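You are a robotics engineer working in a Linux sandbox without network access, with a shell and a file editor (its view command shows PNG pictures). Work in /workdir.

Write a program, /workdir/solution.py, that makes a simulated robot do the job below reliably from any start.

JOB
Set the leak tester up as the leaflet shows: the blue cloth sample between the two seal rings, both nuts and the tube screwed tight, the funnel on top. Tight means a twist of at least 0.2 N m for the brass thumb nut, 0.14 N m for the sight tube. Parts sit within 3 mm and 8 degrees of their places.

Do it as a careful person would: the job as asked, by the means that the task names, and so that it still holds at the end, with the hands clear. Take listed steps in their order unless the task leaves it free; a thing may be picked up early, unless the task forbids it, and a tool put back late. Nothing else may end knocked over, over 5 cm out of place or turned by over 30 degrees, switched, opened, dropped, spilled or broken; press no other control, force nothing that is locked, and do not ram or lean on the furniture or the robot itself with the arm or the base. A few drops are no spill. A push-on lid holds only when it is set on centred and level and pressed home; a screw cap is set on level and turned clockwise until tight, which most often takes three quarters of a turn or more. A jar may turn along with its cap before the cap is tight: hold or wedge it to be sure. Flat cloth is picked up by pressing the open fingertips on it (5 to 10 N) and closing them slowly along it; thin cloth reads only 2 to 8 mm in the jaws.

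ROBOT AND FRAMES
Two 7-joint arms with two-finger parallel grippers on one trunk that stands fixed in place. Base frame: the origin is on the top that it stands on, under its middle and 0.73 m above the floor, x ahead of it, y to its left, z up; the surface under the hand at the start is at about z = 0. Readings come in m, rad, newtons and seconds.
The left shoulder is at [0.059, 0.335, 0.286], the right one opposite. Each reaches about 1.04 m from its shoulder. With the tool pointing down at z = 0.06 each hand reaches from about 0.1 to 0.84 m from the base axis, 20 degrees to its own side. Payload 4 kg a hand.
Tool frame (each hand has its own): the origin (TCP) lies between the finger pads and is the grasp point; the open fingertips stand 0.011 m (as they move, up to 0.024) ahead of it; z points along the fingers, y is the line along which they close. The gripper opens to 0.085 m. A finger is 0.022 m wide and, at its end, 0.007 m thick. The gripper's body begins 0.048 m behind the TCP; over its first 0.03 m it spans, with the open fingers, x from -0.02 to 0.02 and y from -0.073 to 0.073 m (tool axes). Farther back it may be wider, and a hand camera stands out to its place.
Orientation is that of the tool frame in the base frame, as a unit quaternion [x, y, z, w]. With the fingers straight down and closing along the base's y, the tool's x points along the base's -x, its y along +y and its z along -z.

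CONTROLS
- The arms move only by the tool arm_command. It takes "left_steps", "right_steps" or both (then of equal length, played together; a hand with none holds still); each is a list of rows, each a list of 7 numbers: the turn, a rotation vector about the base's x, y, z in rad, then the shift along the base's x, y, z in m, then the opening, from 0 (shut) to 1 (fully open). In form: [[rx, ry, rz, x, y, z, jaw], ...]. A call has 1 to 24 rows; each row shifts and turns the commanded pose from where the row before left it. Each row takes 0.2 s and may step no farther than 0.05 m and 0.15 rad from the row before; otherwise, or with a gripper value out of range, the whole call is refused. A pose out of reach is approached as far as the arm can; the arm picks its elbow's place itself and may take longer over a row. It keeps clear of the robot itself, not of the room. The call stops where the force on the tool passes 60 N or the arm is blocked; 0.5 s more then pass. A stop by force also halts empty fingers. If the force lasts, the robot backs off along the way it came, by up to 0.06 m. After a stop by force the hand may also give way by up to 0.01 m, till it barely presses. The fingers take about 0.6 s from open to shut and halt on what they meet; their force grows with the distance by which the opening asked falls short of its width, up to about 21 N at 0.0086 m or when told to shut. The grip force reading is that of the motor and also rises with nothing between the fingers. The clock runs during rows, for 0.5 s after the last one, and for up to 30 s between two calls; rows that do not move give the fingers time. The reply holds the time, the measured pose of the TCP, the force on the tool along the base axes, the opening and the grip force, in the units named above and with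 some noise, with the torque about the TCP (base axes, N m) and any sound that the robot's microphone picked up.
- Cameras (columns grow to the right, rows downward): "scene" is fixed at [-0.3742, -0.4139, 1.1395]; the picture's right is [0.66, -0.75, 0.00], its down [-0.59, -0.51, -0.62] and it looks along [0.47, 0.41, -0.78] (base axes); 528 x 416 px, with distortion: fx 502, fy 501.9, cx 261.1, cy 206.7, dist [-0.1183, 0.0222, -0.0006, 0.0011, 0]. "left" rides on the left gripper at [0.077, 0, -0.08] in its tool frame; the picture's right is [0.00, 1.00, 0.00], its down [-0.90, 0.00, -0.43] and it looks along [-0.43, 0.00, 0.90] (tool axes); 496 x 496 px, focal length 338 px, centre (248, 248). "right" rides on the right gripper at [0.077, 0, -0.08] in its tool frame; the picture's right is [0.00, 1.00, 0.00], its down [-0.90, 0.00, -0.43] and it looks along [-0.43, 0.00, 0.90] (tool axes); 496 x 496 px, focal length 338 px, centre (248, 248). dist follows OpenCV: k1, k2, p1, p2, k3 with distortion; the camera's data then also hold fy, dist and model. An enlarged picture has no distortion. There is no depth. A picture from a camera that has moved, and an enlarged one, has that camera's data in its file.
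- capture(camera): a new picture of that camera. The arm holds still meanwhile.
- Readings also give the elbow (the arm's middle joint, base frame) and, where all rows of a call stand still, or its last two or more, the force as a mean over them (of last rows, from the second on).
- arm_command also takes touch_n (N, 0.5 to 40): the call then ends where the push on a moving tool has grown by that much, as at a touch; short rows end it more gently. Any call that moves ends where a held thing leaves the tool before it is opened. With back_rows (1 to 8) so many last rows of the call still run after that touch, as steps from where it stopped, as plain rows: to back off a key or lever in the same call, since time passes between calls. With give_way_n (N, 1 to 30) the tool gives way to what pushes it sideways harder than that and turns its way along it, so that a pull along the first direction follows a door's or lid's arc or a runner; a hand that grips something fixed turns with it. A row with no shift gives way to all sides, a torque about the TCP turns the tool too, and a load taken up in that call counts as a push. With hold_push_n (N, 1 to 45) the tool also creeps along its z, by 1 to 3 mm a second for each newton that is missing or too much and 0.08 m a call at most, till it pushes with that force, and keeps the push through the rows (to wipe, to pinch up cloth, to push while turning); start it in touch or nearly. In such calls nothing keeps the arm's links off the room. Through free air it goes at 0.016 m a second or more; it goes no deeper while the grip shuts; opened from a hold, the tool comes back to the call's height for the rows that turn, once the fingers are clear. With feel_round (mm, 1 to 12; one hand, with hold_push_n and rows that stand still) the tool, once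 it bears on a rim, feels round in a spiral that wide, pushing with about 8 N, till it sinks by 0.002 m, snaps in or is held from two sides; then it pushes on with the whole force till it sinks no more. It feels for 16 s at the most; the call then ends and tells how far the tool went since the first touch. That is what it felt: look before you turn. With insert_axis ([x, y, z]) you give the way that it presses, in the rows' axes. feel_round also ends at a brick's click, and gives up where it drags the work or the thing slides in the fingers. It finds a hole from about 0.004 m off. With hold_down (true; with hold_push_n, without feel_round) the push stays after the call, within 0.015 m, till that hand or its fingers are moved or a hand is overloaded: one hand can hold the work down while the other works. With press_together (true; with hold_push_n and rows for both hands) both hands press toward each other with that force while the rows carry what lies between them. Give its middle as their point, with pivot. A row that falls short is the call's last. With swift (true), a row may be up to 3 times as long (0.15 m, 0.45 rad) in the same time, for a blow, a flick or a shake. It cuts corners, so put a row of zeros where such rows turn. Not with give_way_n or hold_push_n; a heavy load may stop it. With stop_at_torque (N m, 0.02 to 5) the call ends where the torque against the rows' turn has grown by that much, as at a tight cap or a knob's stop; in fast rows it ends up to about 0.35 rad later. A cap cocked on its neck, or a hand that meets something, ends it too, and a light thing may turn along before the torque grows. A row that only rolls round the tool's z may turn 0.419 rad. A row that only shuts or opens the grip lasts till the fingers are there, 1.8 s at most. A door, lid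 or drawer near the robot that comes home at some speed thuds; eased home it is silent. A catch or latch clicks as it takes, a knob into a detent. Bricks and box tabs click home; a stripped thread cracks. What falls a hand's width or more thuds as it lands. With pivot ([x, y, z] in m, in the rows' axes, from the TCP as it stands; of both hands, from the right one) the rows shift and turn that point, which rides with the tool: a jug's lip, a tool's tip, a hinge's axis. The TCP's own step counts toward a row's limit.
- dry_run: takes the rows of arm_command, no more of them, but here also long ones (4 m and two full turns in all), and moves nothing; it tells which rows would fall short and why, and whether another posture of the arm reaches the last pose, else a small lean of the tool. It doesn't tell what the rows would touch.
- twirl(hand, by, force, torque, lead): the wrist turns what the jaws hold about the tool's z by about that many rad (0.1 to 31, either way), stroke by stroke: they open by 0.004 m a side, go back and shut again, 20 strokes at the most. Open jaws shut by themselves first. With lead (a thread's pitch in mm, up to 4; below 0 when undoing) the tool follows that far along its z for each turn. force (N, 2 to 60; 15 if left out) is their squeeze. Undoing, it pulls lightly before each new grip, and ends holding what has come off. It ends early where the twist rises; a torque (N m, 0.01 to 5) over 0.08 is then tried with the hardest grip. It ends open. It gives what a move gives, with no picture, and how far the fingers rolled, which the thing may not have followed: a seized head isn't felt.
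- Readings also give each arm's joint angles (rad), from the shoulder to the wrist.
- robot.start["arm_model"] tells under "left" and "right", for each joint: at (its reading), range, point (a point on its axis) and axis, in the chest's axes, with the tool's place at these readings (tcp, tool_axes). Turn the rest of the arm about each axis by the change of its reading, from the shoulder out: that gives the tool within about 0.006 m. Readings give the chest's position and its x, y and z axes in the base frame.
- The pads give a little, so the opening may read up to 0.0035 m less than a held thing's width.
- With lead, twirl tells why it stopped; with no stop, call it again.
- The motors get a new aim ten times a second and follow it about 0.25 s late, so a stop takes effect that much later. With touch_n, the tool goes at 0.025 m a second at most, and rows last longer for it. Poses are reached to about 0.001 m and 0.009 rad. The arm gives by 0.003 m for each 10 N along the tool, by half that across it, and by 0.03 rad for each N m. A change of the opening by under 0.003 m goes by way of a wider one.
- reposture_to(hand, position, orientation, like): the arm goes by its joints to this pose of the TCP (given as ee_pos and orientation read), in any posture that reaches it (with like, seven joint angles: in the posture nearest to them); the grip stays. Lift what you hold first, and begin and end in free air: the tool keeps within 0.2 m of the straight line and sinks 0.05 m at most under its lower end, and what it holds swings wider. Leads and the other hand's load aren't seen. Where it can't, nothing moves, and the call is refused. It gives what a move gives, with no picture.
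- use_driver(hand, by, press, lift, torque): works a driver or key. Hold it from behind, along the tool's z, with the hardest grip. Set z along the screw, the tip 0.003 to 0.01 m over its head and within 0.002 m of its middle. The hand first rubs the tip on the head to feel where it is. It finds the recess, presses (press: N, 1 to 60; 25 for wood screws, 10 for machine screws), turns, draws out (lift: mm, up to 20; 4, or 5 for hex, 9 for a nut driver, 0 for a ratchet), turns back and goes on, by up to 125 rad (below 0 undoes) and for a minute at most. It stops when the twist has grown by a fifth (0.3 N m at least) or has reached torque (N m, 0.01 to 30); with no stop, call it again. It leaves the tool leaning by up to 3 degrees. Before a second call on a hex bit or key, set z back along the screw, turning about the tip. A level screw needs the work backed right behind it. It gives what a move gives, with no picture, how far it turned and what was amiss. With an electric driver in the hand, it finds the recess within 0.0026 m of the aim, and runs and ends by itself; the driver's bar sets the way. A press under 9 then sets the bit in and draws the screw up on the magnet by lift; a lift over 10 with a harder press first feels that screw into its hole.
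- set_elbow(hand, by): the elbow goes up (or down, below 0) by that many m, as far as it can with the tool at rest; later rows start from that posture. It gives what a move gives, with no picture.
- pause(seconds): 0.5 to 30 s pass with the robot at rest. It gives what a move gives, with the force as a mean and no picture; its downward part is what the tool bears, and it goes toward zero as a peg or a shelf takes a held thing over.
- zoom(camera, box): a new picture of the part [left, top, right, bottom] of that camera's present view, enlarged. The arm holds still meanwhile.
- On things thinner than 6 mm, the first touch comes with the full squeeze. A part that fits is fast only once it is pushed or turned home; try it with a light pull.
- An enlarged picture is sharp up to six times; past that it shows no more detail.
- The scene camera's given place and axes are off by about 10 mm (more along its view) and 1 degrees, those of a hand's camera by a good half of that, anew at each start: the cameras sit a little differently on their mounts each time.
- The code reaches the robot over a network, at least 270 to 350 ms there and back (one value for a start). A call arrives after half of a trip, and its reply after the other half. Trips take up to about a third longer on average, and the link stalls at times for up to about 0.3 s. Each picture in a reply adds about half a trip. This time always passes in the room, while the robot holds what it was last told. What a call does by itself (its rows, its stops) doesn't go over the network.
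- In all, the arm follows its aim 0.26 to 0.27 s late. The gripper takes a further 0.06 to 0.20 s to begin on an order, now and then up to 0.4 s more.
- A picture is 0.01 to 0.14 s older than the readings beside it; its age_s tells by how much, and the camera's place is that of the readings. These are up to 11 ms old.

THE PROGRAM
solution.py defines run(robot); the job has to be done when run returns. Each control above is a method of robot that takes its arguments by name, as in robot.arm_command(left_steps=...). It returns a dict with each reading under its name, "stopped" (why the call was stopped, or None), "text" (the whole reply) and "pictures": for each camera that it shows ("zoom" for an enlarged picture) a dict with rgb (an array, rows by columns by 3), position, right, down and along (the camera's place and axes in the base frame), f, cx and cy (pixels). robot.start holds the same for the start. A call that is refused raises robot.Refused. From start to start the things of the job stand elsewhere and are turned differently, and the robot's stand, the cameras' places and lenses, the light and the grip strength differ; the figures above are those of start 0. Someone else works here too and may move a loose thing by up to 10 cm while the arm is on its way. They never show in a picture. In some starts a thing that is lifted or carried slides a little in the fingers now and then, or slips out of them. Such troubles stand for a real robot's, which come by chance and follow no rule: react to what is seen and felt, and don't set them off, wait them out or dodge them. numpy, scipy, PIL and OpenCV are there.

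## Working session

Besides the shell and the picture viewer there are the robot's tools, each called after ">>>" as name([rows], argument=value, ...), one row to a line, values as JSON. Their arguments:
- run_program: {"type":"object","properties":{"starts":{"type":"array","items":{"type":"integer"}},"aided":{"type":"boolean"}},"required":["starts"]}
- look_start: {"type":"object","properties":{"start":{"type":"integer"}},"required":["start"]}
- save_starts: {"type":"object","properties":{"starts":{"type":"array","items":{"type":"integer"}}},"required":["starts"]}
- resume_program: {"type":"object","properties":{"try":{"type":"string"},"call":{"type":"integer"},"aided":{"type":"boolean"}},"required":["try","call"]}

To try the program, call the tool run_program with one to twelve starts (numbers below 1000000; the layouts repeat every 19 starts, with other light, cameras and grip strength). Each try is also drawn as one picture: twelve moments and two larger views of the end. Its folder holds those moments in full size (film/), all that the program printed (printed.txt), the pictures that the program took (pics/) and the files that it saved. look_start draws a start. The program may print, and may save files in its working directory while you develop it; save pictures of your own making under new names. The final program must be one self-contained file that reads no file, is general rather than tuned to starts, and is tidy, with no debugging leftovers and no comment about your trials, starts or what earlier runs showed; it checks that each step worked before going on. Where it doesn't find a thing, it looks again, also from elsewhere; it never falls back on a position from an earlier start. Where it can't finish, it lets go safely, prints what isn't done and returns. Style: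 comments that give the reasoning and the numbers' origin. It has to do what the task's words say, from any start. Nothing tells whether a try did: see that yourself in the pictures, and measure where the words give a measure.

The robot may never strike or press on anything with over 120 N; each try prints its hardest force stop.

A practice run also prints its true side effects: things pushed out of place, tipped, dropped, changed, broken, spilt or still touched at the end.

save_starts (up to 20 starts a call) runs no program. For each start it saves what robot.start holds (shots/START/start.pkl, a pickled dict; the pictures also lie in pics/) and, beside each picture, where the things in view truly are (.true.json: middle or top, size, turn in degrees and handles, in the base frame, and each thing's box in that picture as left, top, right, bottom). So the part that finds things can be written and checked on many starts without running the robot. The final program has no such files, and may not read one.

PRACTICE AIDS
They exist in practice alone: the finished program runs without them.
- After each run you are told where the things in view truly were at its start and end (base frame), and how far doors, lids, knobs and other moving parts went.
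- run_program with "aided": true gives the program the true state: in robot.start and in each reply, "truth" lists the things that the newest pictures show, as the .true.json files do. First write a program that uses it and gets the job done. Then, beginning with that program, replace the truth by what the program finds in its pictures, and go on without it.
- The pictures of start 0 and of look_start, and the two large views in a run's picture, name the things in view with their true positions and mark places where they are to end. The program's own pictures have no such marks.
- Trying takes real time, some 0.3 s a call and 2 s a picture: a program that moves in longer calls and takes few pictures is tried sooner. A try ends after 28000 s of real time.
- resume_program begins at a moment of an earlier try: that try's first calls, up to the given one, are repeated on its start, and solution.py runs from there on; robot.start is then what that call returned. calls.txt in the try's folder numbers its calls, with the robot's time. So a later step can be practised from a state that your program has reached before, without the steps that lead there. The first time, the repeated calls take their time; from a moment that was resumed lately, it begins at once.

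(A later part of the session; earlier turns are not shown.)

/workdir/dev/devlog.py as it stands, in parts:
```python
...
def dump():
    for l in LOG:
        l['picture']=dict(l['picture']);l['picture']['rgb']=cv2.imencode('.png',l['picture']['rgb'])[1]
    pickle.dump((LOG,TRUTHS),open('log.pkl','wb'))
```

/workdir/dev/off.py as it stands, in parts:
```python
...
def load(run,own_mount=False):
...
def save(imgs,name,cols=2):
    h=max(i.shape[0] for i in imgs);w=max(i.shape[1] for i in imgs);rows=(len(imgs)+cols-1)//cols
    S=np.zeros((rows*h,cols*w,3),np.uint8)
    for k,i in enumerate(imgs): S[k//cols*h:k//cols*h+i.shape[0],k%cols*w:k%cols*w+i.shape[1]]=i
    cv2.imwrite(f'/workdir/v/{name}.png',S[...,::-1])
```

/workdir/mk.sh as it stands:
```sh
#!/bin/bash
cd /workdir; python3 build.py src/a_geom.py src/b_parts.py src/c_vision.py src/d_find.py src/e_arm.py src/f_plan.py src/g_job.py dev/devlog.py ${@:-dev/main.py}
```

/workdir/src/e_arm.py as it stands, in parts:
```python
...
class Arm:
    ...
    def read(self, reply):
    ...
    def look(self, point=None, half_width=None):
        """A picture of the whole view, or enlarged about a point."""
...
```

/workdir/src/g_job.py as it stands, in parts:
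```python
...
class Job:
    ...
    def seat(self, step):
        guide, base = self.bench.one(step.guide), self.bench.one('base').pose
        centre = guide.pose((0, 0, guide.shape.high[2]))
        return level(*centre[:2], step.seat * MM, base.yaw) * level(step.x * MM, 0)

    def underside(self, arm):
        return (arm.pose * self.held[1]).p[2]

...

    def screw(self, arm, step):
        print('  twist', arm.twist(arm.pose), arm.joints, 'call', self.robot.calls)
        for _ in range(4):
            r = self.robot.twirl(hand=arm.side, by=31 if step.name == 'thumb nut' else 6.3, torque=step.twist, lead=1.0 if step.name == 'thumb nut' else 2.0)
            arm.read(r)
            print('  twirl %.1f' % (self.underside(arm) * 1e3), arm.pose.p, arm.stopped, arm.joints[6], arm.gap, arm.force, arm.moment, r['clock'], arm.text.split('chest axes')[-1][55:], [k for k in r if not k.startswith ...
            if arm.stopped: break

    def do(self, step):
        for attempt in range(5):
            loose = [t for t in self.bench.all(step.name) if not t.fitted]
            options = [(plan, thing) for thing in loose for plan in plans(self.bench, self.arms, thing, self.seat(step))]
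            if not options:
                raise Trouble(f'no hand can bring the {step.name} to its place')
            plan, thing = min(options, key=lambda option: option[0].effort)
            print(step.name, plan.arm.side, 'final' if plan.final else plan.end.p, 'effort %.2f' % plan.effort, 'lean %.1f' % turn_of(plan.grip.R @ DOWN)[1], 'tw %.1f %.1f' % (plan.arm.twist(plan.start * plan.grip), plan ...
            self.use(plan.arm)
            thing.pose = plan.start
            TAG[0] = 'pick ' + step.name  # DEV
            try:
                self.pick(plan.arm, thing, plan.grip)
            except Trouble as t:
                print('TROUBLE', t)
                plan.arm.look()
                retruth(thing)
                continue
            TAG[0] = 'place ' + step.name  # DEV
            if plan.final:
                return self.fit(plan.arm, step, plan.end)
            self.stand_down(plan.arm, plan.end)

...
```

```bash
cd /workdir && cat dev/main.py dev/sv.py dev/devlog.py dev/off.py sheet.py tab.py; ls runs runs/011_start20; python3 tab.py | head -80
```

```text
FULL_SURVEY=False
def from_truth(bench,name):
    seen={}
    for i,ts in TRUTHS:
        for t in ts:
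            if NAMES.get(t['name'],t['name'])==name and all(length(np.subtract(t['centre'],c))>.01 for c in seen): seen[tuple(t['centre'])]=t
    if bench.all(name) and name in('base','leaflet'): return 1
    bench.things=[t for t in bench.things if t.name!=name]
    for t in seen.values():
        c=np.array(t['centre']);yaw=np.radians(t['yaw'])
        pose=level(*c[:2],t['foot_top_z'][0],yaw)
        if name=='leaflet': pose=level(*c[:2],0,yaw)*Pose((0,-.0988,0),SHEET)
        elif t['tilt']>20:
            a=yaw-np.pi/2;tl=np.radians(t['tilt']);ax=heading(a)*np.sin(tl)+Z*np.cos(tl)
            R=turn(Z*a)@turn(Y*tl);pose=Pose(c-R@SHAPES[name].middle,R)
        bench.things.append(Thing(name,pose))
    return len(seen)
def retruth(thing):
    ts=[t for t in TRUTHS[-1][1] if NAMES.get(t['name'],t['name'])==thing.name]
    t=min(ts,key=lambda t:length(t['centre']-thing.middle))
    thing.pose=level(*t['centre'][:2],t['foot_top_z'][0],np.radians(t['yaw']))
def run(robot):
    robot=spy(robot)
    np.set_printoptions(suppress=True,linewidth=200)
    job=Job(robot)
    try: job.run()
    except BaseException: print(traceback.format_exc()[-700:])
    dump()
FULL_SURVEY=True
def from_truth(bench,name):
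    seen={}
    for i,ts in TRUTHS:
        for t in ts:
            if NAMES.get(t['name'],t['name'])==name and all(length(np.subtract(t['centre'],c))>.01 for c in seen): seen[tuple(t['centre'])]=t
    if bench.all(name) and name in('base','leaflet'): return 1
    bench.things=[t for t in bench.things if t.name!=name]
    for t in seen.values():
        c=np.array(t['centre']);yaw=np.radians(t['yaw'])
        pose=level(*c[:2],t['foot_top_z'][0],yaw)
        if name=='leaflet': pose=level(*c[:2],0,yaw)*Pose((0,-.0988,0),SHEET)
        elif t['tilt']>20:
            a=yaw-np.pi/2;tl=np.radians(t['tilt']);ax=heading(a)*np.sin(tl)+Z*np.cos(tl)
            R=turn(Z*a)@turn(Y*tl);pose=Pose(c-R@SHAPES[name].middle,R)
        bench.things.append(Thing(name,pose))
    return len(seen)
def retruth(thing):
    ts=[t for t in TRUTHS[-1][1] if NAMES.get(t['name'],t['name'])==thing.name]
    t=min(ts,key=lambda t:length(t['centre']-thing.middle))
    thing.pose=level(*t['centre'][:2],t['foot_top_z'][0],np.radians(t['yaw']))
def run(robot):
    robot=spy(robot)
    np.set_printoptions(suppress=True,linewidth=200)
    job=Job(robot)
    try: job.survey()
    except BaseException: print(traceback.format_exc()[-700:])
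    dump()


import pickle, traceback
LOG=[];TAG=['']
TRUE={}
NAMES={'tester base':'base','brass thumb nut':'thumb nut','tester leaflet':'leaflet'}
def spy(robot):
    """wraps the robot so that the truth of every reply is kept"""
    class Spy:
        start=robot.start;Refused=robot.Refused;calls=0;clock=0
        def __getattr__(s,n):
            def call(**k):
                r=getattr(robot,n)(**k);Spy.calls+=1;Spy.clock=r.get('clock',Spy.clock)
                if 'truth' in r and r['pictures']: TRUTHS.append((len(LOG),r['truth']))
                return r
            return call
    TRUTHS.append((0,robot.start.get('truth',[])))
    return Spy()
TRUTHS=[]
def dump():
    for l in LOG:
        l['picture']=dict(l['picture']);l['picture']['rgb']=cv2.imencode('.png',l['picture']['rgb'])[1]
    pickle.dump((LOG,TRUTHS),open('log.pkl','wb'))
# offline helpers: exec the src modules, load logs
import pickle,glob,sys,os,time,json
for f in ['a_geom','b_parts','c_vision','d_find']:
    if os.path.exists(f'/workdir/src/{f}.py'): exec(compile(open(f'/workdir/src/{f}.py').read(),f'src/{f}.py','exec'))
NAMES={'tester base':'base','brass thumb nut':'thumb nut','tester leaflet':'leaflet'}
np.set_printoptions(precision=2,suppress=True,linewidth=170)
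def load(run,own_mount=False):
    LOG,TR=pickle.load(open(f'{run}/log.pkl','rb'))[:2]
    mounts={'left':np.zeros(6),'right':np.zeros(6)};out=[]
    for i,l in enumerate(LOG):
        p=dict(l['picture']);p['rgb']=cv2.imdecode(p['rgb'],1)
        v=View(p,Pose(*l['pose']),l['gap'],l['mount'].copy() if own_mount else mounts[l['side']])
        v.tag=l['tag'];v.side=l['side'];v.i=i;v.tool=Pose(*l['pose']);v.gap=l['gap'];v.logged=l['mount']
        v.truth=[t for k,ts in TR if k==i for t in ts]
        out.append(v)
    things={}
    for k,ts in TR:
        for t in ts: things.setdefault((NAMES.get(t['name'],t['name']),tuple(np.round(t['centre'],2))),t)
    return out,[(k[0],t) for k,t in things.items()]
def tpose(name,t):
    return level(*t['centre'][:2],t['foot_top_z'][0],np.radians(t['yaw']))
def draw(view,bodies,pose,scale=2,img=None,col=(255,0,0),others=(),spacing=5):
    if img is None: img=cv2.resize(view.rgb,None,fx=scale,fy=scale,interpolation=cv2.INTER_CUBIC)
    P,px,n=outline(view,bodies,pose,others,spacing)
    for p in px: cv2.circle(img,tuple(int(round(c)) for c in (p+.5)*scale-.5),1 if scale>1 else 0,col,-1)
    return img
def save(imgs,name,cols=2):
    h=max(i.shape[0] for i in imgs);w=max(i.shape[1] for i in imgs);rows=(len(imgs)+cols-1)//cols
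    S=np.zeros((rows*h,cols*w,3),np.uint8)
    for k,i in enumerate(imgs): S[k//cols*h:k//cols*h+i.shape[0],k%cols*w:k%cols*w+i.shape[1]]=i
    cv2.imwrite(f'/workdir/v/{name}.png',S[...,::-1])
import sys
from PIL import Image
def sheet(files,out,cols=2,rot=0,scale=1):
    ims=[Image.open(f).convert('RGB').rotate(rot) for f in files]
    if scale!=1: ims=[i.resize((int(i.width*scale),int(i.height*scale)),Image.LANCZOS) for i in ims]
    w=max(i.width for i in ims);h=max(i.height for i in ims)
    rows=(len(ims)+cols-1)//cols
    S=Image.new('RGB',(w*cols,h*rows))
    for k,i in enumerate(ims): S.paste(i,((k%cols)*w,(k//cols)*h))
    S.save(out)
if __name__=='__main__':
    sheet(sys.argv[5:],sys.argv[1],int(sys.argv[2]),float(sys.argv[3]),float(sys.argv[4]))
import json,pickle,glob
for s in range(19):
    things={}
    for c in ['scene','left','right']:
        for t in json.load(open(f'shots/{s}/pics/000_{c}.true.json'))['things']:
            things[(t['name'],tuple(t['centre']))]=t
    st=pickle.load(open(f'shots/{s}/start.pkl','rb'))
    print('==',s,st['left_ee_pos'],st['right_ee_pos'],st['chest position'], st['arm_model']['left']['point'][0], st['arm_model']['right']['point'][0])
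    for k in sorted(things):
        t=things[k]
        if t['name'] in('seal ring','sample hoop'): continue
        ex={a:b for a,b in t.items() if a not in('name','centre','size','yaw','tilt','foot_top_z','box')}
        print('  ',t['name'][:12],t['centre'],int(t['yaw']),t['tilt'] or '',(t['size'],t['foot_top_z']) if t['tilt'] or s==2 else '',ex or '')
runs:
002_start0
003_start0
004_start0
005_start0
006_start0
006_start7
006_start8
007_start0
007_start13
007_start5
008_start2
009_start2
010_start2
011_start20
011_start22
011_start23
011_start24
011_start25
011_start26
011_start27
011_start29
011_start30
011_start32
011_start34
011_start36

runs/011_start20:
calls.txt
film
film.png
log.pkl
pics
printed.txt
solution.py
== 0 [0.4336, 0.153, 0.3485] [0.4341, -0.1518, 0.3233] [0.0001, 0.0, 0.2858] [0.06, 0.33, -0.1283] [0.06, -0.33, -0.1283]
   brass thumb  [0.358, 0.384, 0.007] -118   
   brass thumb  [0.396, 0.327, 0.007] 36   
   drip cup [0.279, 0.314, 0.013] 17   
   funnel [0.346, -0.182, 0.034] -77   
   parts board [0.3, -0.147, 0.014] -77   
   sight tube [0.326, -0.054, 0.078] -104   
   socket plate [0.374, 0.485, 0.011] -25   
   spacer post [0.218, 0.225, 0.02] 91   
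   spacer post [0.239, 0.094, 0.02] -11   
   tester base [0.387, 0.124, 0.049] 94   
   tester leafl [0.564, 0.198, 0.133] -91   
== 1 [0.5404, 0.0567, 0.3243] [0.4447, -0.3122, 0.3036] [0.0001, 0.0, 0.2859] [0.06, 0.33, -0.1283] [0.06, -0.33, -0.1283]
   brass thumb  [0.421, 0.15, 0.007] -110   
   brass thumb  [0.435, 0.21, 0.007] -99   
   drip cup [0.373, -0.077, 0.013] 80   
   funnel [0.283, -0.323, 0.034] -110   
   parts board [0.264, -0.268, 0.014] -110   
   pinned plate [0.22, 0.317, 0.011] -39   
   sight tube [0.324, -0.189, 0.078] 138   
   socket plate [0.579, 0.369, 0.011] -173   
   spacer post [0.363, 0.305, 0.02] 58   
   spacer post [0.445, -0.114, 0.02] 73   
   tester base [0.172, 0.106, 0.049] 153   
   tester leafl [0.611, 0.058, 0.133] -90   
== 2 [0.4708, 0.2716, 0.3681] [0.3542, -0.1267, 0.383] [0.0, -0.0001, 0.2858] [0.06, 0.33, -0.1283] [0.06, -0.33, -0.1283]
   brass thumb  [0.42, 0.242, 0.007] -9  ([0.027, 0.027, 0.014], [0.0, 0.014]) 
   brass thumb  [0.428, 0.384, 0.007] -46  ([0.027, 0.027, 0.014], [0.0, 0.014]) 
   drip cup [0.425, 0.483, 0.013] 86  ([0.041, 0.04, 0.026], [0.0, 0.026]) 
   funnel [0.282, -0.122, 0.034] -60  ([0.056, 0.056, 0.044], [0.012, 0.056]) 
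   parts board [0.227, -0.101, 0.014] -60  ([0.21, 0.145, 0.028], [0.0, 0.028]) 
   pinned plate [0.324, 0.361, 0.011] 90  ([0.15, 0.056, 0.022], [0.0, 0.023]) 
   sight tube [0.215, -0.029, 0.078] 139  ([0.03, 0.03, 0.14], [0.008, 0.148]) 
   socket plate [0.553, 0.551, 0.011] -142  ([0.15, 0.056, 0.021], [0.0, 0.021]) 
   spacer post [0.148, 0.306, 0.02] -164  ([0.018, 0.018, 0.04], [0.0, 0.04]) 
   spacer post [0.41, 0.125, 0.02] -141  ([0.018, 0.018, 0.04], [0.0, 0.04]) 
   tester base [0.258, 0.151, 0.049] 46  ([0.19, 0.11, 0.098], [0.0, 0.098]) 
   tester leafl [0.569, 0.18, 0.133] -90  ([0.42, 0.193, 0.265], [0.0, 0.265]) 
== 3 [0.4252, 0.1751, 0.3369] [0.4163, -0.1958, 0.33] [0.0001, -0.0, 0.2859] [0.06, 0.33, -0.1283] [0.06, -0.33, -0.1283]
   brass thumb  [0.347, 0.303, 0.007] -62   
   brass thumb  [0.376, 0.358, 0.007] 83   
   funnel [0.299, -0.202, 0.034] -60   
   parts board [0.244, -0.182, 0.014] -60   
   pinned plate [0.106, 0.518, 0.011] 36   
   sight tube [0.218, -0.084, 0.078] 169   
   socket plate [0.434, 0.483, 0.011] 176   
   spacer post [0.11, 0.121, 0.02] -135   
   spacer post [0.355, 0.254, 0.02] 114   
   tester base [0.255, 0.097, 0.049] -82   
   tester leafl [0.516, 0.042, 0.133] -87   
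== 4 [0.4274, 0.1702, 0.3637] [0.4419, -0.1276, 0.3389] [0.0, -0.0001, 0.2859] [0.06, 0.33, -0.1283] [0.06, -0.33, -0.1283]
   brass thumb  [0.479, 0.257, 0.007] -105   
   brass thumb  [0.483, 0.166, 0.007] -75   
   drip cup [0.399, 0.037, 0.013] 137   
   funnel [0.444, -0.278, 0.019] -127 62 ([0.056, 0.056, 0.044], [-0.022, 0.061]) 
   parts board [0.366, -0.153, 0.014] -92   
   pinned plate [0.158, 0.437, 0.011] 75   
   sight tube [0.405, -0.109, 0.078] -92   
   socket plate [0.384, 0.482, 0.011] 62   
   spacer post [0.173, 0.269, 0.02] 99   
   spacer post [0.571, 0.474, 0.02] -133   
   tester base [0.37, 0.226, 0.049] 98   
   tester leafl [0.62, 0.14, 0.133] -92   
== 5 [0.4241, 0.1778, 0.3079] [0.4824, -0.2508, 0.2848] [-0.0001, 0.0, 0.2856] [0.06, 0.33, -0.1283] [0.06, -0.33, -0.1283]
   brass thumb  [0.462, 0.14, 0.007] 60   
   brass thumb  [0.478, 0.243, 0.007] -175   
   drip cup [0.447, -0.099, 0.013] -99   
   funnel [0.308, -0.283, 0.03] -59   
   parts board [0.298, -0.178, 0.014] -107   
   pinned plate [0.335, 0.358, 0.011] -97   
   sight tube [0.383, -0.004, 0.015] 163 90 ([0.03, 0.03, 0.14], [-0.007, 0.036]) 
   socket plate [0.465, 0.374, 0.011] 41   
   spacer post [0.131, 0.238, 0.02] -64   
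   spacer post [0.195, 0.309, 0.02] -174   
   tester base [0.243, 0.128, 0.049] -81   
   tester leafl [0.619, 0.03, 0.133] -90   
== 6 [0.4788, 0.2572, 0.2998] [0.4276, -0.1691, 0.3007] [0.0, -0.0, 0.2858] [0.06, 0.33, -0.1283] [0.06, -0.33, -0.1283]
   brass thumb  [0.354, 0.291, 0.007] -89   
   brass thumb  [0.37, 0.348, 0.007] -100   
   drip cup [0.275, 0.348, 0.013] 48   
```

```bash
cd /workdir && cat > dev/v1.py <<'E'
exec(open('/workdir/dev/off.py').read())
run=sys.argv[1]
views,things=load(f'/workdir/runs/011_start{run}')
ims=[]
for v in views:
    if v.tag!='calib':
        im=v.rgb.copy(); cv2.putText(im,f'{v.i} {v.tag} {v.side}',(5,15),0,.5,(255,255,0),1); ims.append(im)
save(ims[:12],'a',4)
E
python3 dev/v1.py 24; python3 tab.py | sed -n 80,260p | cut -c1-100
```

```text
   drip cup [0.275, 0.348, 0.013] 48   
   funnel [0.295, -0.229, 0.03] -162   
   parts board [0.249, -0.146, 0.014] -82   
   pinned plate [0.221, 0.496, 0.011] -115   
   sight tube [0.321, 0.048, 0.015] -178 90 ([0.03, 0.03, 0.14], [-0.003, 0.033]) 
   socket plate [0.068, 0.541, 0.011] -85   
   spacer post [0.344, 0.231, 0.02] 23   
   spacer post [0.355, 0.089, 0.02] 26   
   tester base [0.197, 0.167, 0.049] -73   
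   tester leafl [0.519, 0.13, 0.133] -90   
== 7 [0.4629, 0.2848, 0.3412] [0.3612, -0.1044, 0.3669] [-0.0001, 0.0001, 0.2858] [0.06, 0.33, -0.12
   brass thumb  [0.5, 0.13, 0.007] -168   
   brass thumb  [0.528, 0.264, 0.007] -133   
   drip cup [0.675, 0.275, 0.013] -77   
   funnel [0.105, -0.171, 0.034] -132   
   parts board [0.108, -0.113, 0.014] -132   
   pinned plate [0.596, 0.397, 0.011] -147   
   sight tube [0.366, -0.084, 0.015] 136 90 ([0.03, 0.03, 0.14], [-0.004, 0.033]) 
   socket plate [0.319, 0.46, 0.011] -120   
   spacer post [0.544, 0.185, 0.02] -135   
   spacer post [0.608, 0.184, 0.02] 175   
   tester base [0.304, 0.138, 0.049] 123   
   tester leafl [0.518, -0.084, 0.133] -134   
== 8 [0.4479, 0.1036, 0.2923] [0.3614, -0.2844, 0.3445] [0.0001, 0.0, 0.2857] [0.06, 0.33, -0.1283] 
   brass thumb  [0.305, 0.188, 0.007] -114   
   brass thumb  [0.383, 0.061, 0.007] -157   
   drip cup [0.137, 0.209, 0.013] 97   
   funnel [0.257, -0.278, 0.034] -103   
   parts board [0.231, -0.226, 0.014] -103   
   pinned plate [0.294, 0.332, 0.011] -81   
   sight tube [0.299, -0.151, 0.078] -97   
   socket plate [0.439, 0.469, 0.011] -114   
   spacer post [0.051, 0.253, 0.02] 106   
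   spacer post [0.373, 0.217, 0.02] 15   
   tester base [0.227, 0.062, 0.049] 16   
   tester leafl [0.519, 0.03, 0.133] -90   
== 9 [0.4339, 0.1524, 0.3511] [0.4672, -0.2776, 0.283] [-0.0001, 0.0, 0.2859] [0.06, 0.33, -0.1283] 
   brass thumb  [0.339, 0.246, 0.007] -176   
   brass thumb  [0.384, 0.183, 0.007] -39   
   funnel [0.354, -0.223, 0.034] -99   
   parts board [0.324, -0.172, 0.014] -99   
   pinned plate [0.276, 0.393, 0.011] -112   
   sight tube [0.326, 0.014, 0.015] 173 90 ([0.03, 0.03, 0.14], [-0.005, 0.034]) 
   socket plate [0.434, 0.409, 0.011] -72   
   spacer post [0.246, 0.262, 0.02] 128   
   spacer post [0.282, 0.2, 0.02] -23   
   tester base [0.219, 0.086, 0.049] 160   
   tester leafl [0.526, 0.005, 0.133] -90   
== 10 [0.3718, 0.2706, 0.3826] [0.4527, -0.081, 0.2747] [-0.0001, 0.0, 0.2859] [0.06, 0.33, -0.1283]
   brass thumb  [0.375, 0.479, 0.007] -166   
   brass thumb  [0.494, 0.486, 0.007] -17   
   drip cup [0.474, 0.18, 0.013] -71   
   funnel [0.315, -0.187, 0.031] -161 6 ([0.056, 0.056, 0.044], [0.005, 0.056]) 
   parts board [0.276, -0.112, 0.014] -85   
   pinned plate [0.178, 0.473, 0.011] 44   
   sight tube [0.233, 0.078, 0.015] -173 90 ([0.03, 0.03, 0.14], [-0.002, 0.032]) 
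   socket plate [0.301, 0.644, 0.011] 23   
   spacer post [0.205, 0.182, 0.02] -153   
   spacer post [0.447, 0.505, 0.02] 54   
   tester base [0.349, 0.223, 0.049] 76   
   tester leafl [0.619, 0.23, 0.133] -90   
== 11 [0.5402, 0.0584, 0.3223] [0.3771, -0.263, 0.3538] [-0.0001, -0.0001, 0.2858] [0.06, 0.33, -0.1
   brass thumb  [0.29, 0.28, 0.007] -58   
   brass thumb  [0.323, 0.334, 0.007] -90   
   funnel [0.276, -0.211, 0.034] -93   
   parts board [0.241, -0.164, 0.014] -93   
   pinned plate [0.185, 0.341, 0.011] -117   
   sight tube [0.28, -0.121, 0.078] -93   
   socket plate [0.455, 0.396, 0.011] 148   
   spacer post [0.107, -0.019, 0.02] 70   
   tester base [0.233, 0.093, 0.049] -98   
   tester leafl [0.47, 0.065, 0.133] -91   
== 12 [0.5133, 0.266, 0.2994] [0.4208, -0.1861, 0.3177] [-0.0001, -0.0, 0.2857] [0.06, 0.33, -0.1283
   brass thumb  [0.429, 0.024, 0.007] -2   
   brass thumb  [0.526, 0.217, 0.007] -91   
   drip cup [0.483, 0.134, 0.013] -86   
   funnel [0.314, -0.208, 0.034] -128   
   parts board [0.312, -0.15, 0.014] -128   
   pinned plate [0.245, 0.393, 0.011] -169   
   sight tube [0.369, -0.137, 0.078] -128   
   socket plate [0.498, 0.467, 0.011] -79   
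   spacer post [0.346, 0.072, 0.02] -115   
   spacer post [0.422, 0.087, 0.02] 147   
   tester base [0.242, 0.208, 0.049] -164   
   tester leafl [0.621, -0.048, 0.133] -90   
== 13 [0.4274, 0.1694, 0.3701] [0.4186, -0.1907, 0.3516] [-0.0001, 0.0002, 0.2858] [0.06, 0.33, -0.1
   brass thumb  [0.409, 0.199, 0.007] -69   
   brass thumb  [0.536, 0.38, 0.007] -18   
   drip cup [0.188, 0.267, 0.013] 2   
   funnel [0.408, -0.284, 0.023] 46 76 ([0.056, 0.056, 0.044], [-0.02, 0.067]) 
   parts board [0.327, -0.188, 0.014] -73   
   pinned plate [0.108, 0.46, 0.011] 3   
   sight tube [0.346, -0.088, 0.078] -138   
   socket plate [0.373, 0.417, 0.011] -92   
   spacer post [0.283, 0.312, 0.02] -122   
   spacer post [0.365, 0.29, 0.02] -18   
   tester base [0.297, 0.054, 0.049] 162   
   tester leafl [0.568, 0.127, 0.133] -89   
== 14 [0.4547, 0.0685, 0.3835] [0.3695, -0.2736, 0.3249] [-0.0, -0.0001, 0.2858] [0.06, 0.33, -0.128
   brass thumb  [0.376, 0.183, 0.007] 63   
   brass thumb  [0.467, 0.272, 0.007] -21   
   drip cup [0.193, 0.199, 0.013] -133   
   funnel [0.41, -0.292, 0.034] -115   
   parts board [0.395, -0.236, 0.014] -115   
   pinned plate [0.221, 0.362, 0.011] 82   
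   sight tube [0.453, -0.185, 0.078] -91   
   socket plate [0.446, 0.405, 0.011] -79   
   spacer post [0.548, 0.354, 0.02] -56   
   spacer post [0.605, 0.304, 0.02] 20   
   tester base [0.342, 0.017, 0.049] 78   
   tester leafl [0.621, 0.054, 0.133] -90   
== 15 [0.418, 0.1916, 0.275] [0.423, -0.1813, 0.3389] [0.0, 0.0001, 0.2857] [0.06, 0.33, -0.1283] [0
   brass thumb  [0.382, 0.358, 0.007] -77   
   brass thumb  [0.435, 0.395, 0.007] -90   
   drip cup [0.39, 0.464, 0.013] -157   
   funnel [0.34, -0.2, 0.023] -14 76 ([0.056, 0.056, 0.044], [-0.015, 0.062]) 
   parts board [0.26, -0.108, 0.014] -74   
   pinned plate [0.31, 0.411, 0.011] 90   
   sight tube [0.286, 0.002, 0.078] -75   
   socket plate [0.468, 0.515, 0.011] 97   
   spacer post [0.142, 0.436, 0.02] -17   
   spacer post [0.397, 0.068, 0.02] 119   
   tester base [0.268, 0.145, 0.049] 81   
   tester leafl [0.565, 0.187, 0.133] -91   
== 16 [0.4367, 0.144, 0.298] [0.4649, -0.2816, 0.3415] [-0.0, 0.0001, 0.2858] [0.06, 0.33, -0.1283] 
   brass thumb  [0.424, 0.22, 0.007] -86   
   brass thumb  [0.479, 0.291, 0.007] 178   
   drip cup [0.3, -0.075, 0.013] -129   
   funnel [0.424, -0.274, 0.034] -87   
   parts board [0.384, -0.23, 0.014] -87   
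   pinned plate [0.297, 0.405, 0.011] 92   
   sight tube [0.424, -0.131, 0.078] 148   
   socket plate [0.418, 0.366, 0.011] -91   
   spacer post [0.309, 0.252, 0.02] -177   
   spacer post [0.535, 0.317, 0.02] 33   
   tester base [0.267, 0.135, 0.049] 156   
   tester leafl [0.619, 0.03, 0.133] -90   
== 17 [0.5415, 0.0469, 0.3206] [0.5109, -0.5361, 0.2927] [0.0, 0.0001, 0.286] [0.06, 0.33, -0.1283] 
   brass thumb  [0.385, 0.086, 0.007] 36   
   brass thumb  [0.454, 0.343, 0.007] 20   
   drip cup [0.49, 0.418, 0.013] -149   
   funnel [0.339, -0.347, 0.034] -111   
   parts board [0.321, -0.291, 0.014] -111   
   pinned plate [0.33, 0.465, 0.011] 114   
   sight tube [0.372, -0.263, 0.078] -111   
   socket plate [0.36, 0.224, 0.011] -169   
   spacer post [0.205, 0.287, 0.02] -130   
   spacer post [0.344, -0.048, 0.02] 121   
   tester base [0.244, 0.035, 0.049] 90   
   tester leafl [0.621, 0.047, 0.133] -90   
== 18 [0.4314, 0.1586, 0.3661] [0.3628, -0.0996, 0.3688] [0.0, 0.0, 0.2859] [0.06, 0.33, -0.1283] [0
   brass thumb  [0.365, 0.256, 0.007] -83   
   brass thumb  [0.433, 0.149, 0.007] 90   
   drip cup [0.439, 0.008, 0.013] -145   
   funnel [0.309, -0.185, 0.034] -101   
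   parts board [0.28, -0.134, 0.014] -101   
   pinned plate [0.191, 0.333, 0.011] 100   
   sight tube [0.33, -0.062, 0.078] -121   
   socket plate [0.439, 0.49, 0.011] -175   
   spacer post [0.334, 0.34, 0.02] 126   
   spacer post [0.432, 0.282, 0.02] 3   
   tester base [0.28, 0.117, 0.049] -108   
   tester leafl [0.617, 0.125, 0.133] -92   
```

View /workdir/v/a.png

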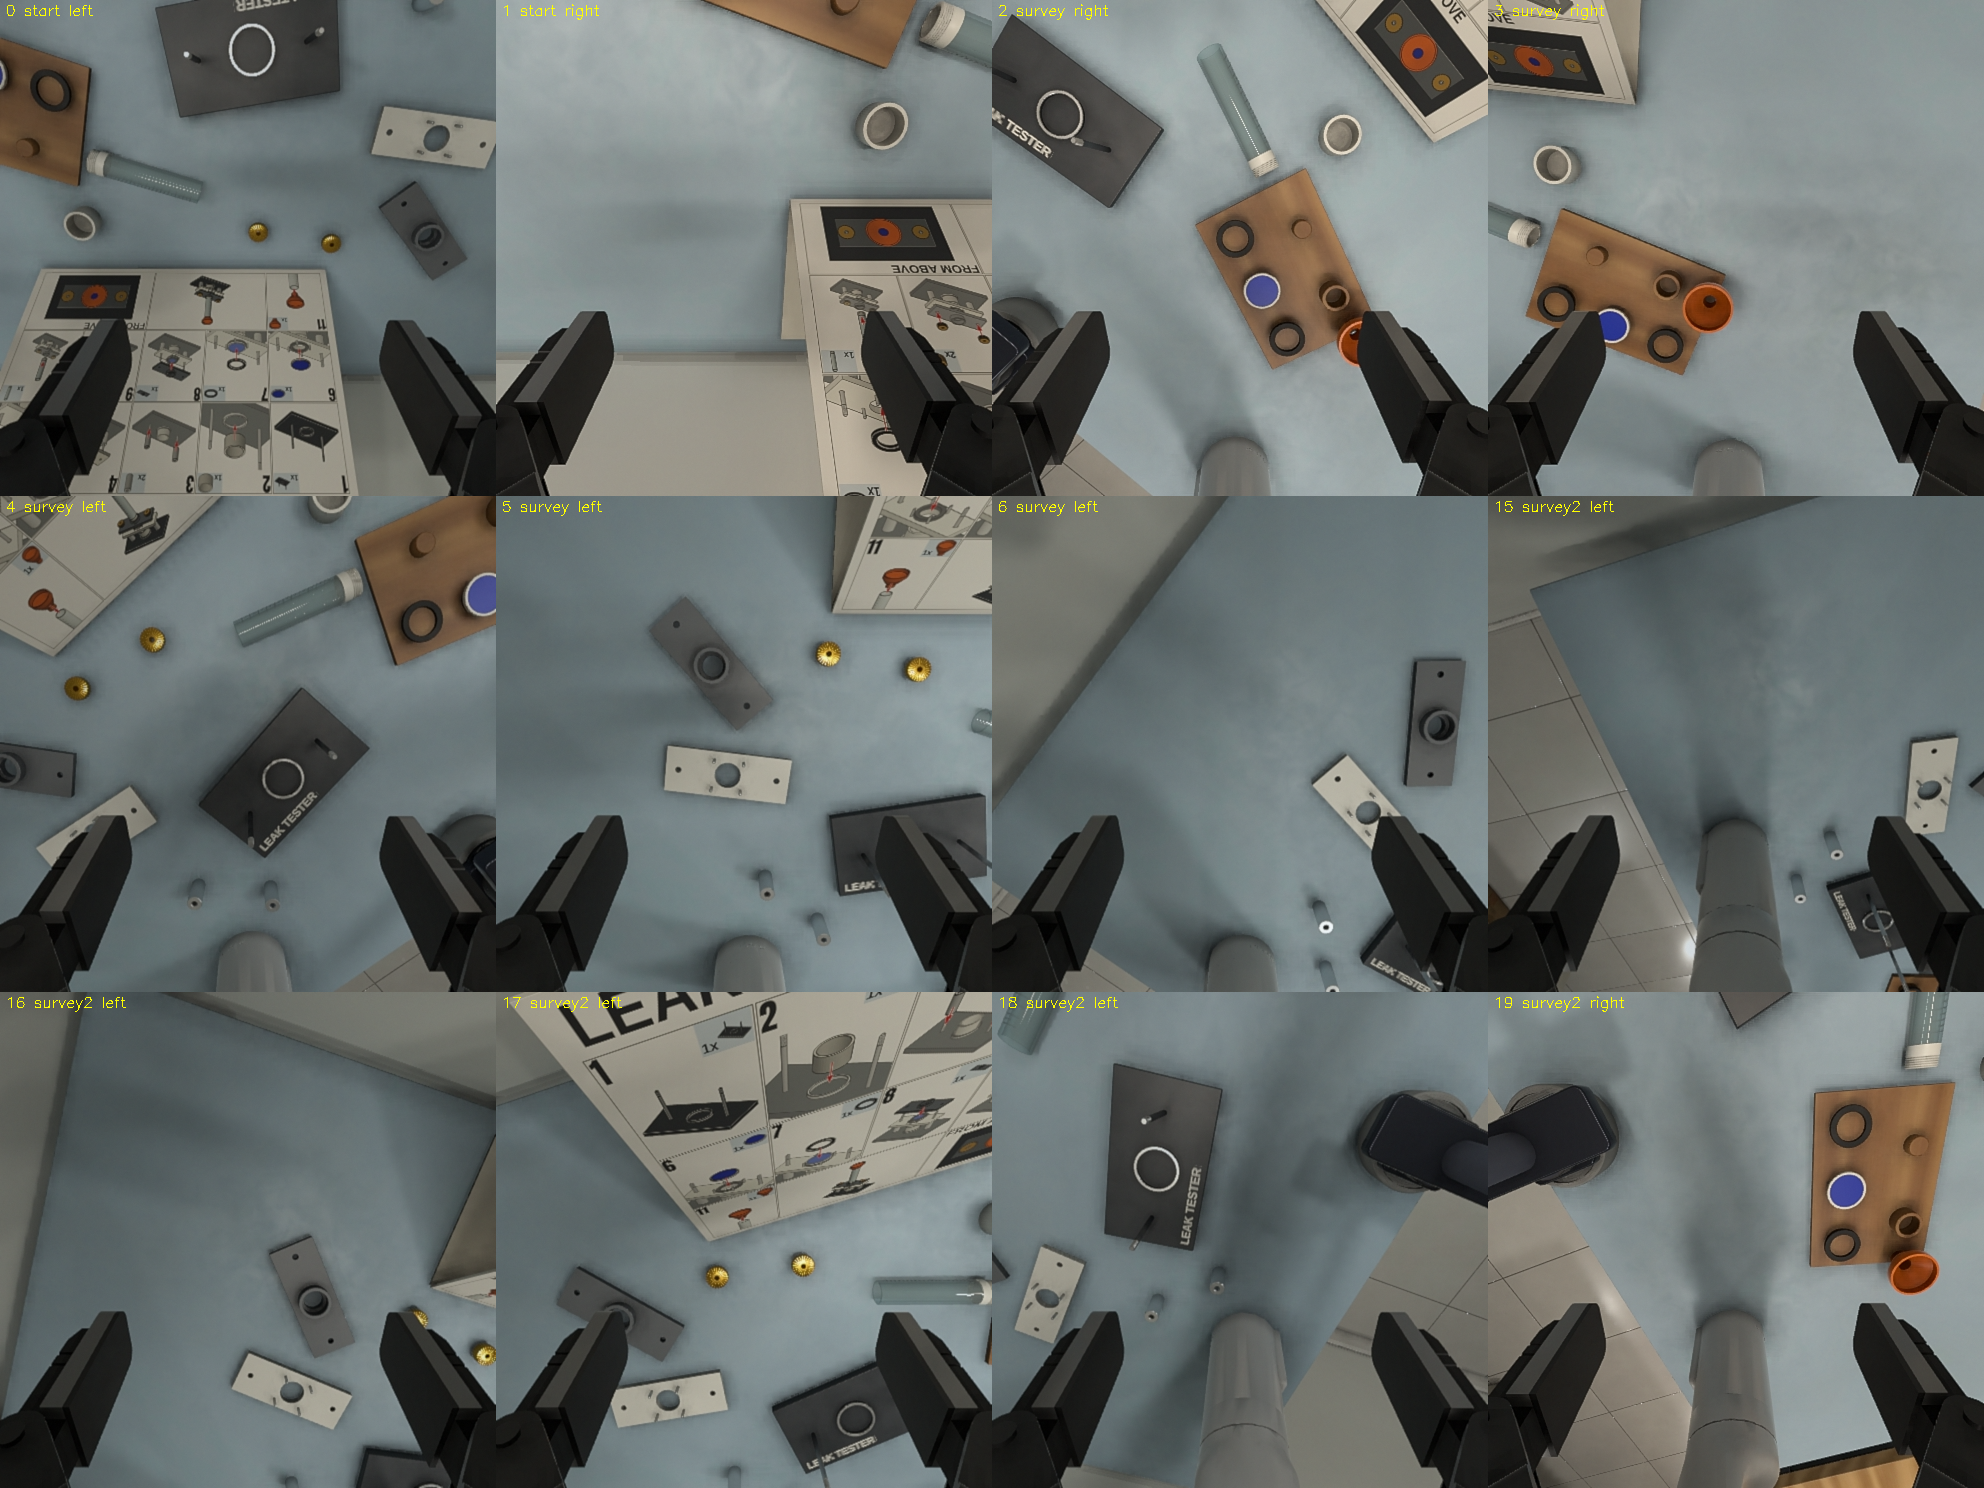

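```bash
cd /workdir && python3 - <<'E'
s=open('src/g_job.py').read()
a=s.index("    def screw(self, arm, step):"); b=s.index("    def do(self, step):")
s=s[:a]+'''    def screw(self, arm, step):
        thing = self.held[0]
        for _ in range(8):
            r = self.robot.twirl(hand=arm.side, by=31 if step.name == 'thumb nut' else 6.3, torque=step.twist, lead=1.0 if step.name == 'thumb nut' else 2.0)
            arm.read(r)
            print('  twirl %.1f' % (self.underside(arm) * 1e3), (arm.stopped or '')[:40], 'j7 %.1f gap %.0f' % (arm.joints[6], arm.gap * 1e3), arm.force, arm.moment, r.get('fingers rolled'), r.get('strokes'))  # DEV
            arm.look(self.seat(step).p + Z * 0.01, 0.03)  # DEV
            if arm.stopped: break

'''+s[b:]
open('src/g_job.py','w').write(s)
s=open('dev/main.py').read()
s=s.replace("    dump()","    print('clock',robot.clock)\n    dump()")
open('dev/main.py','w').write(s)
E
./mk.sh
```

```text
(no output)
```

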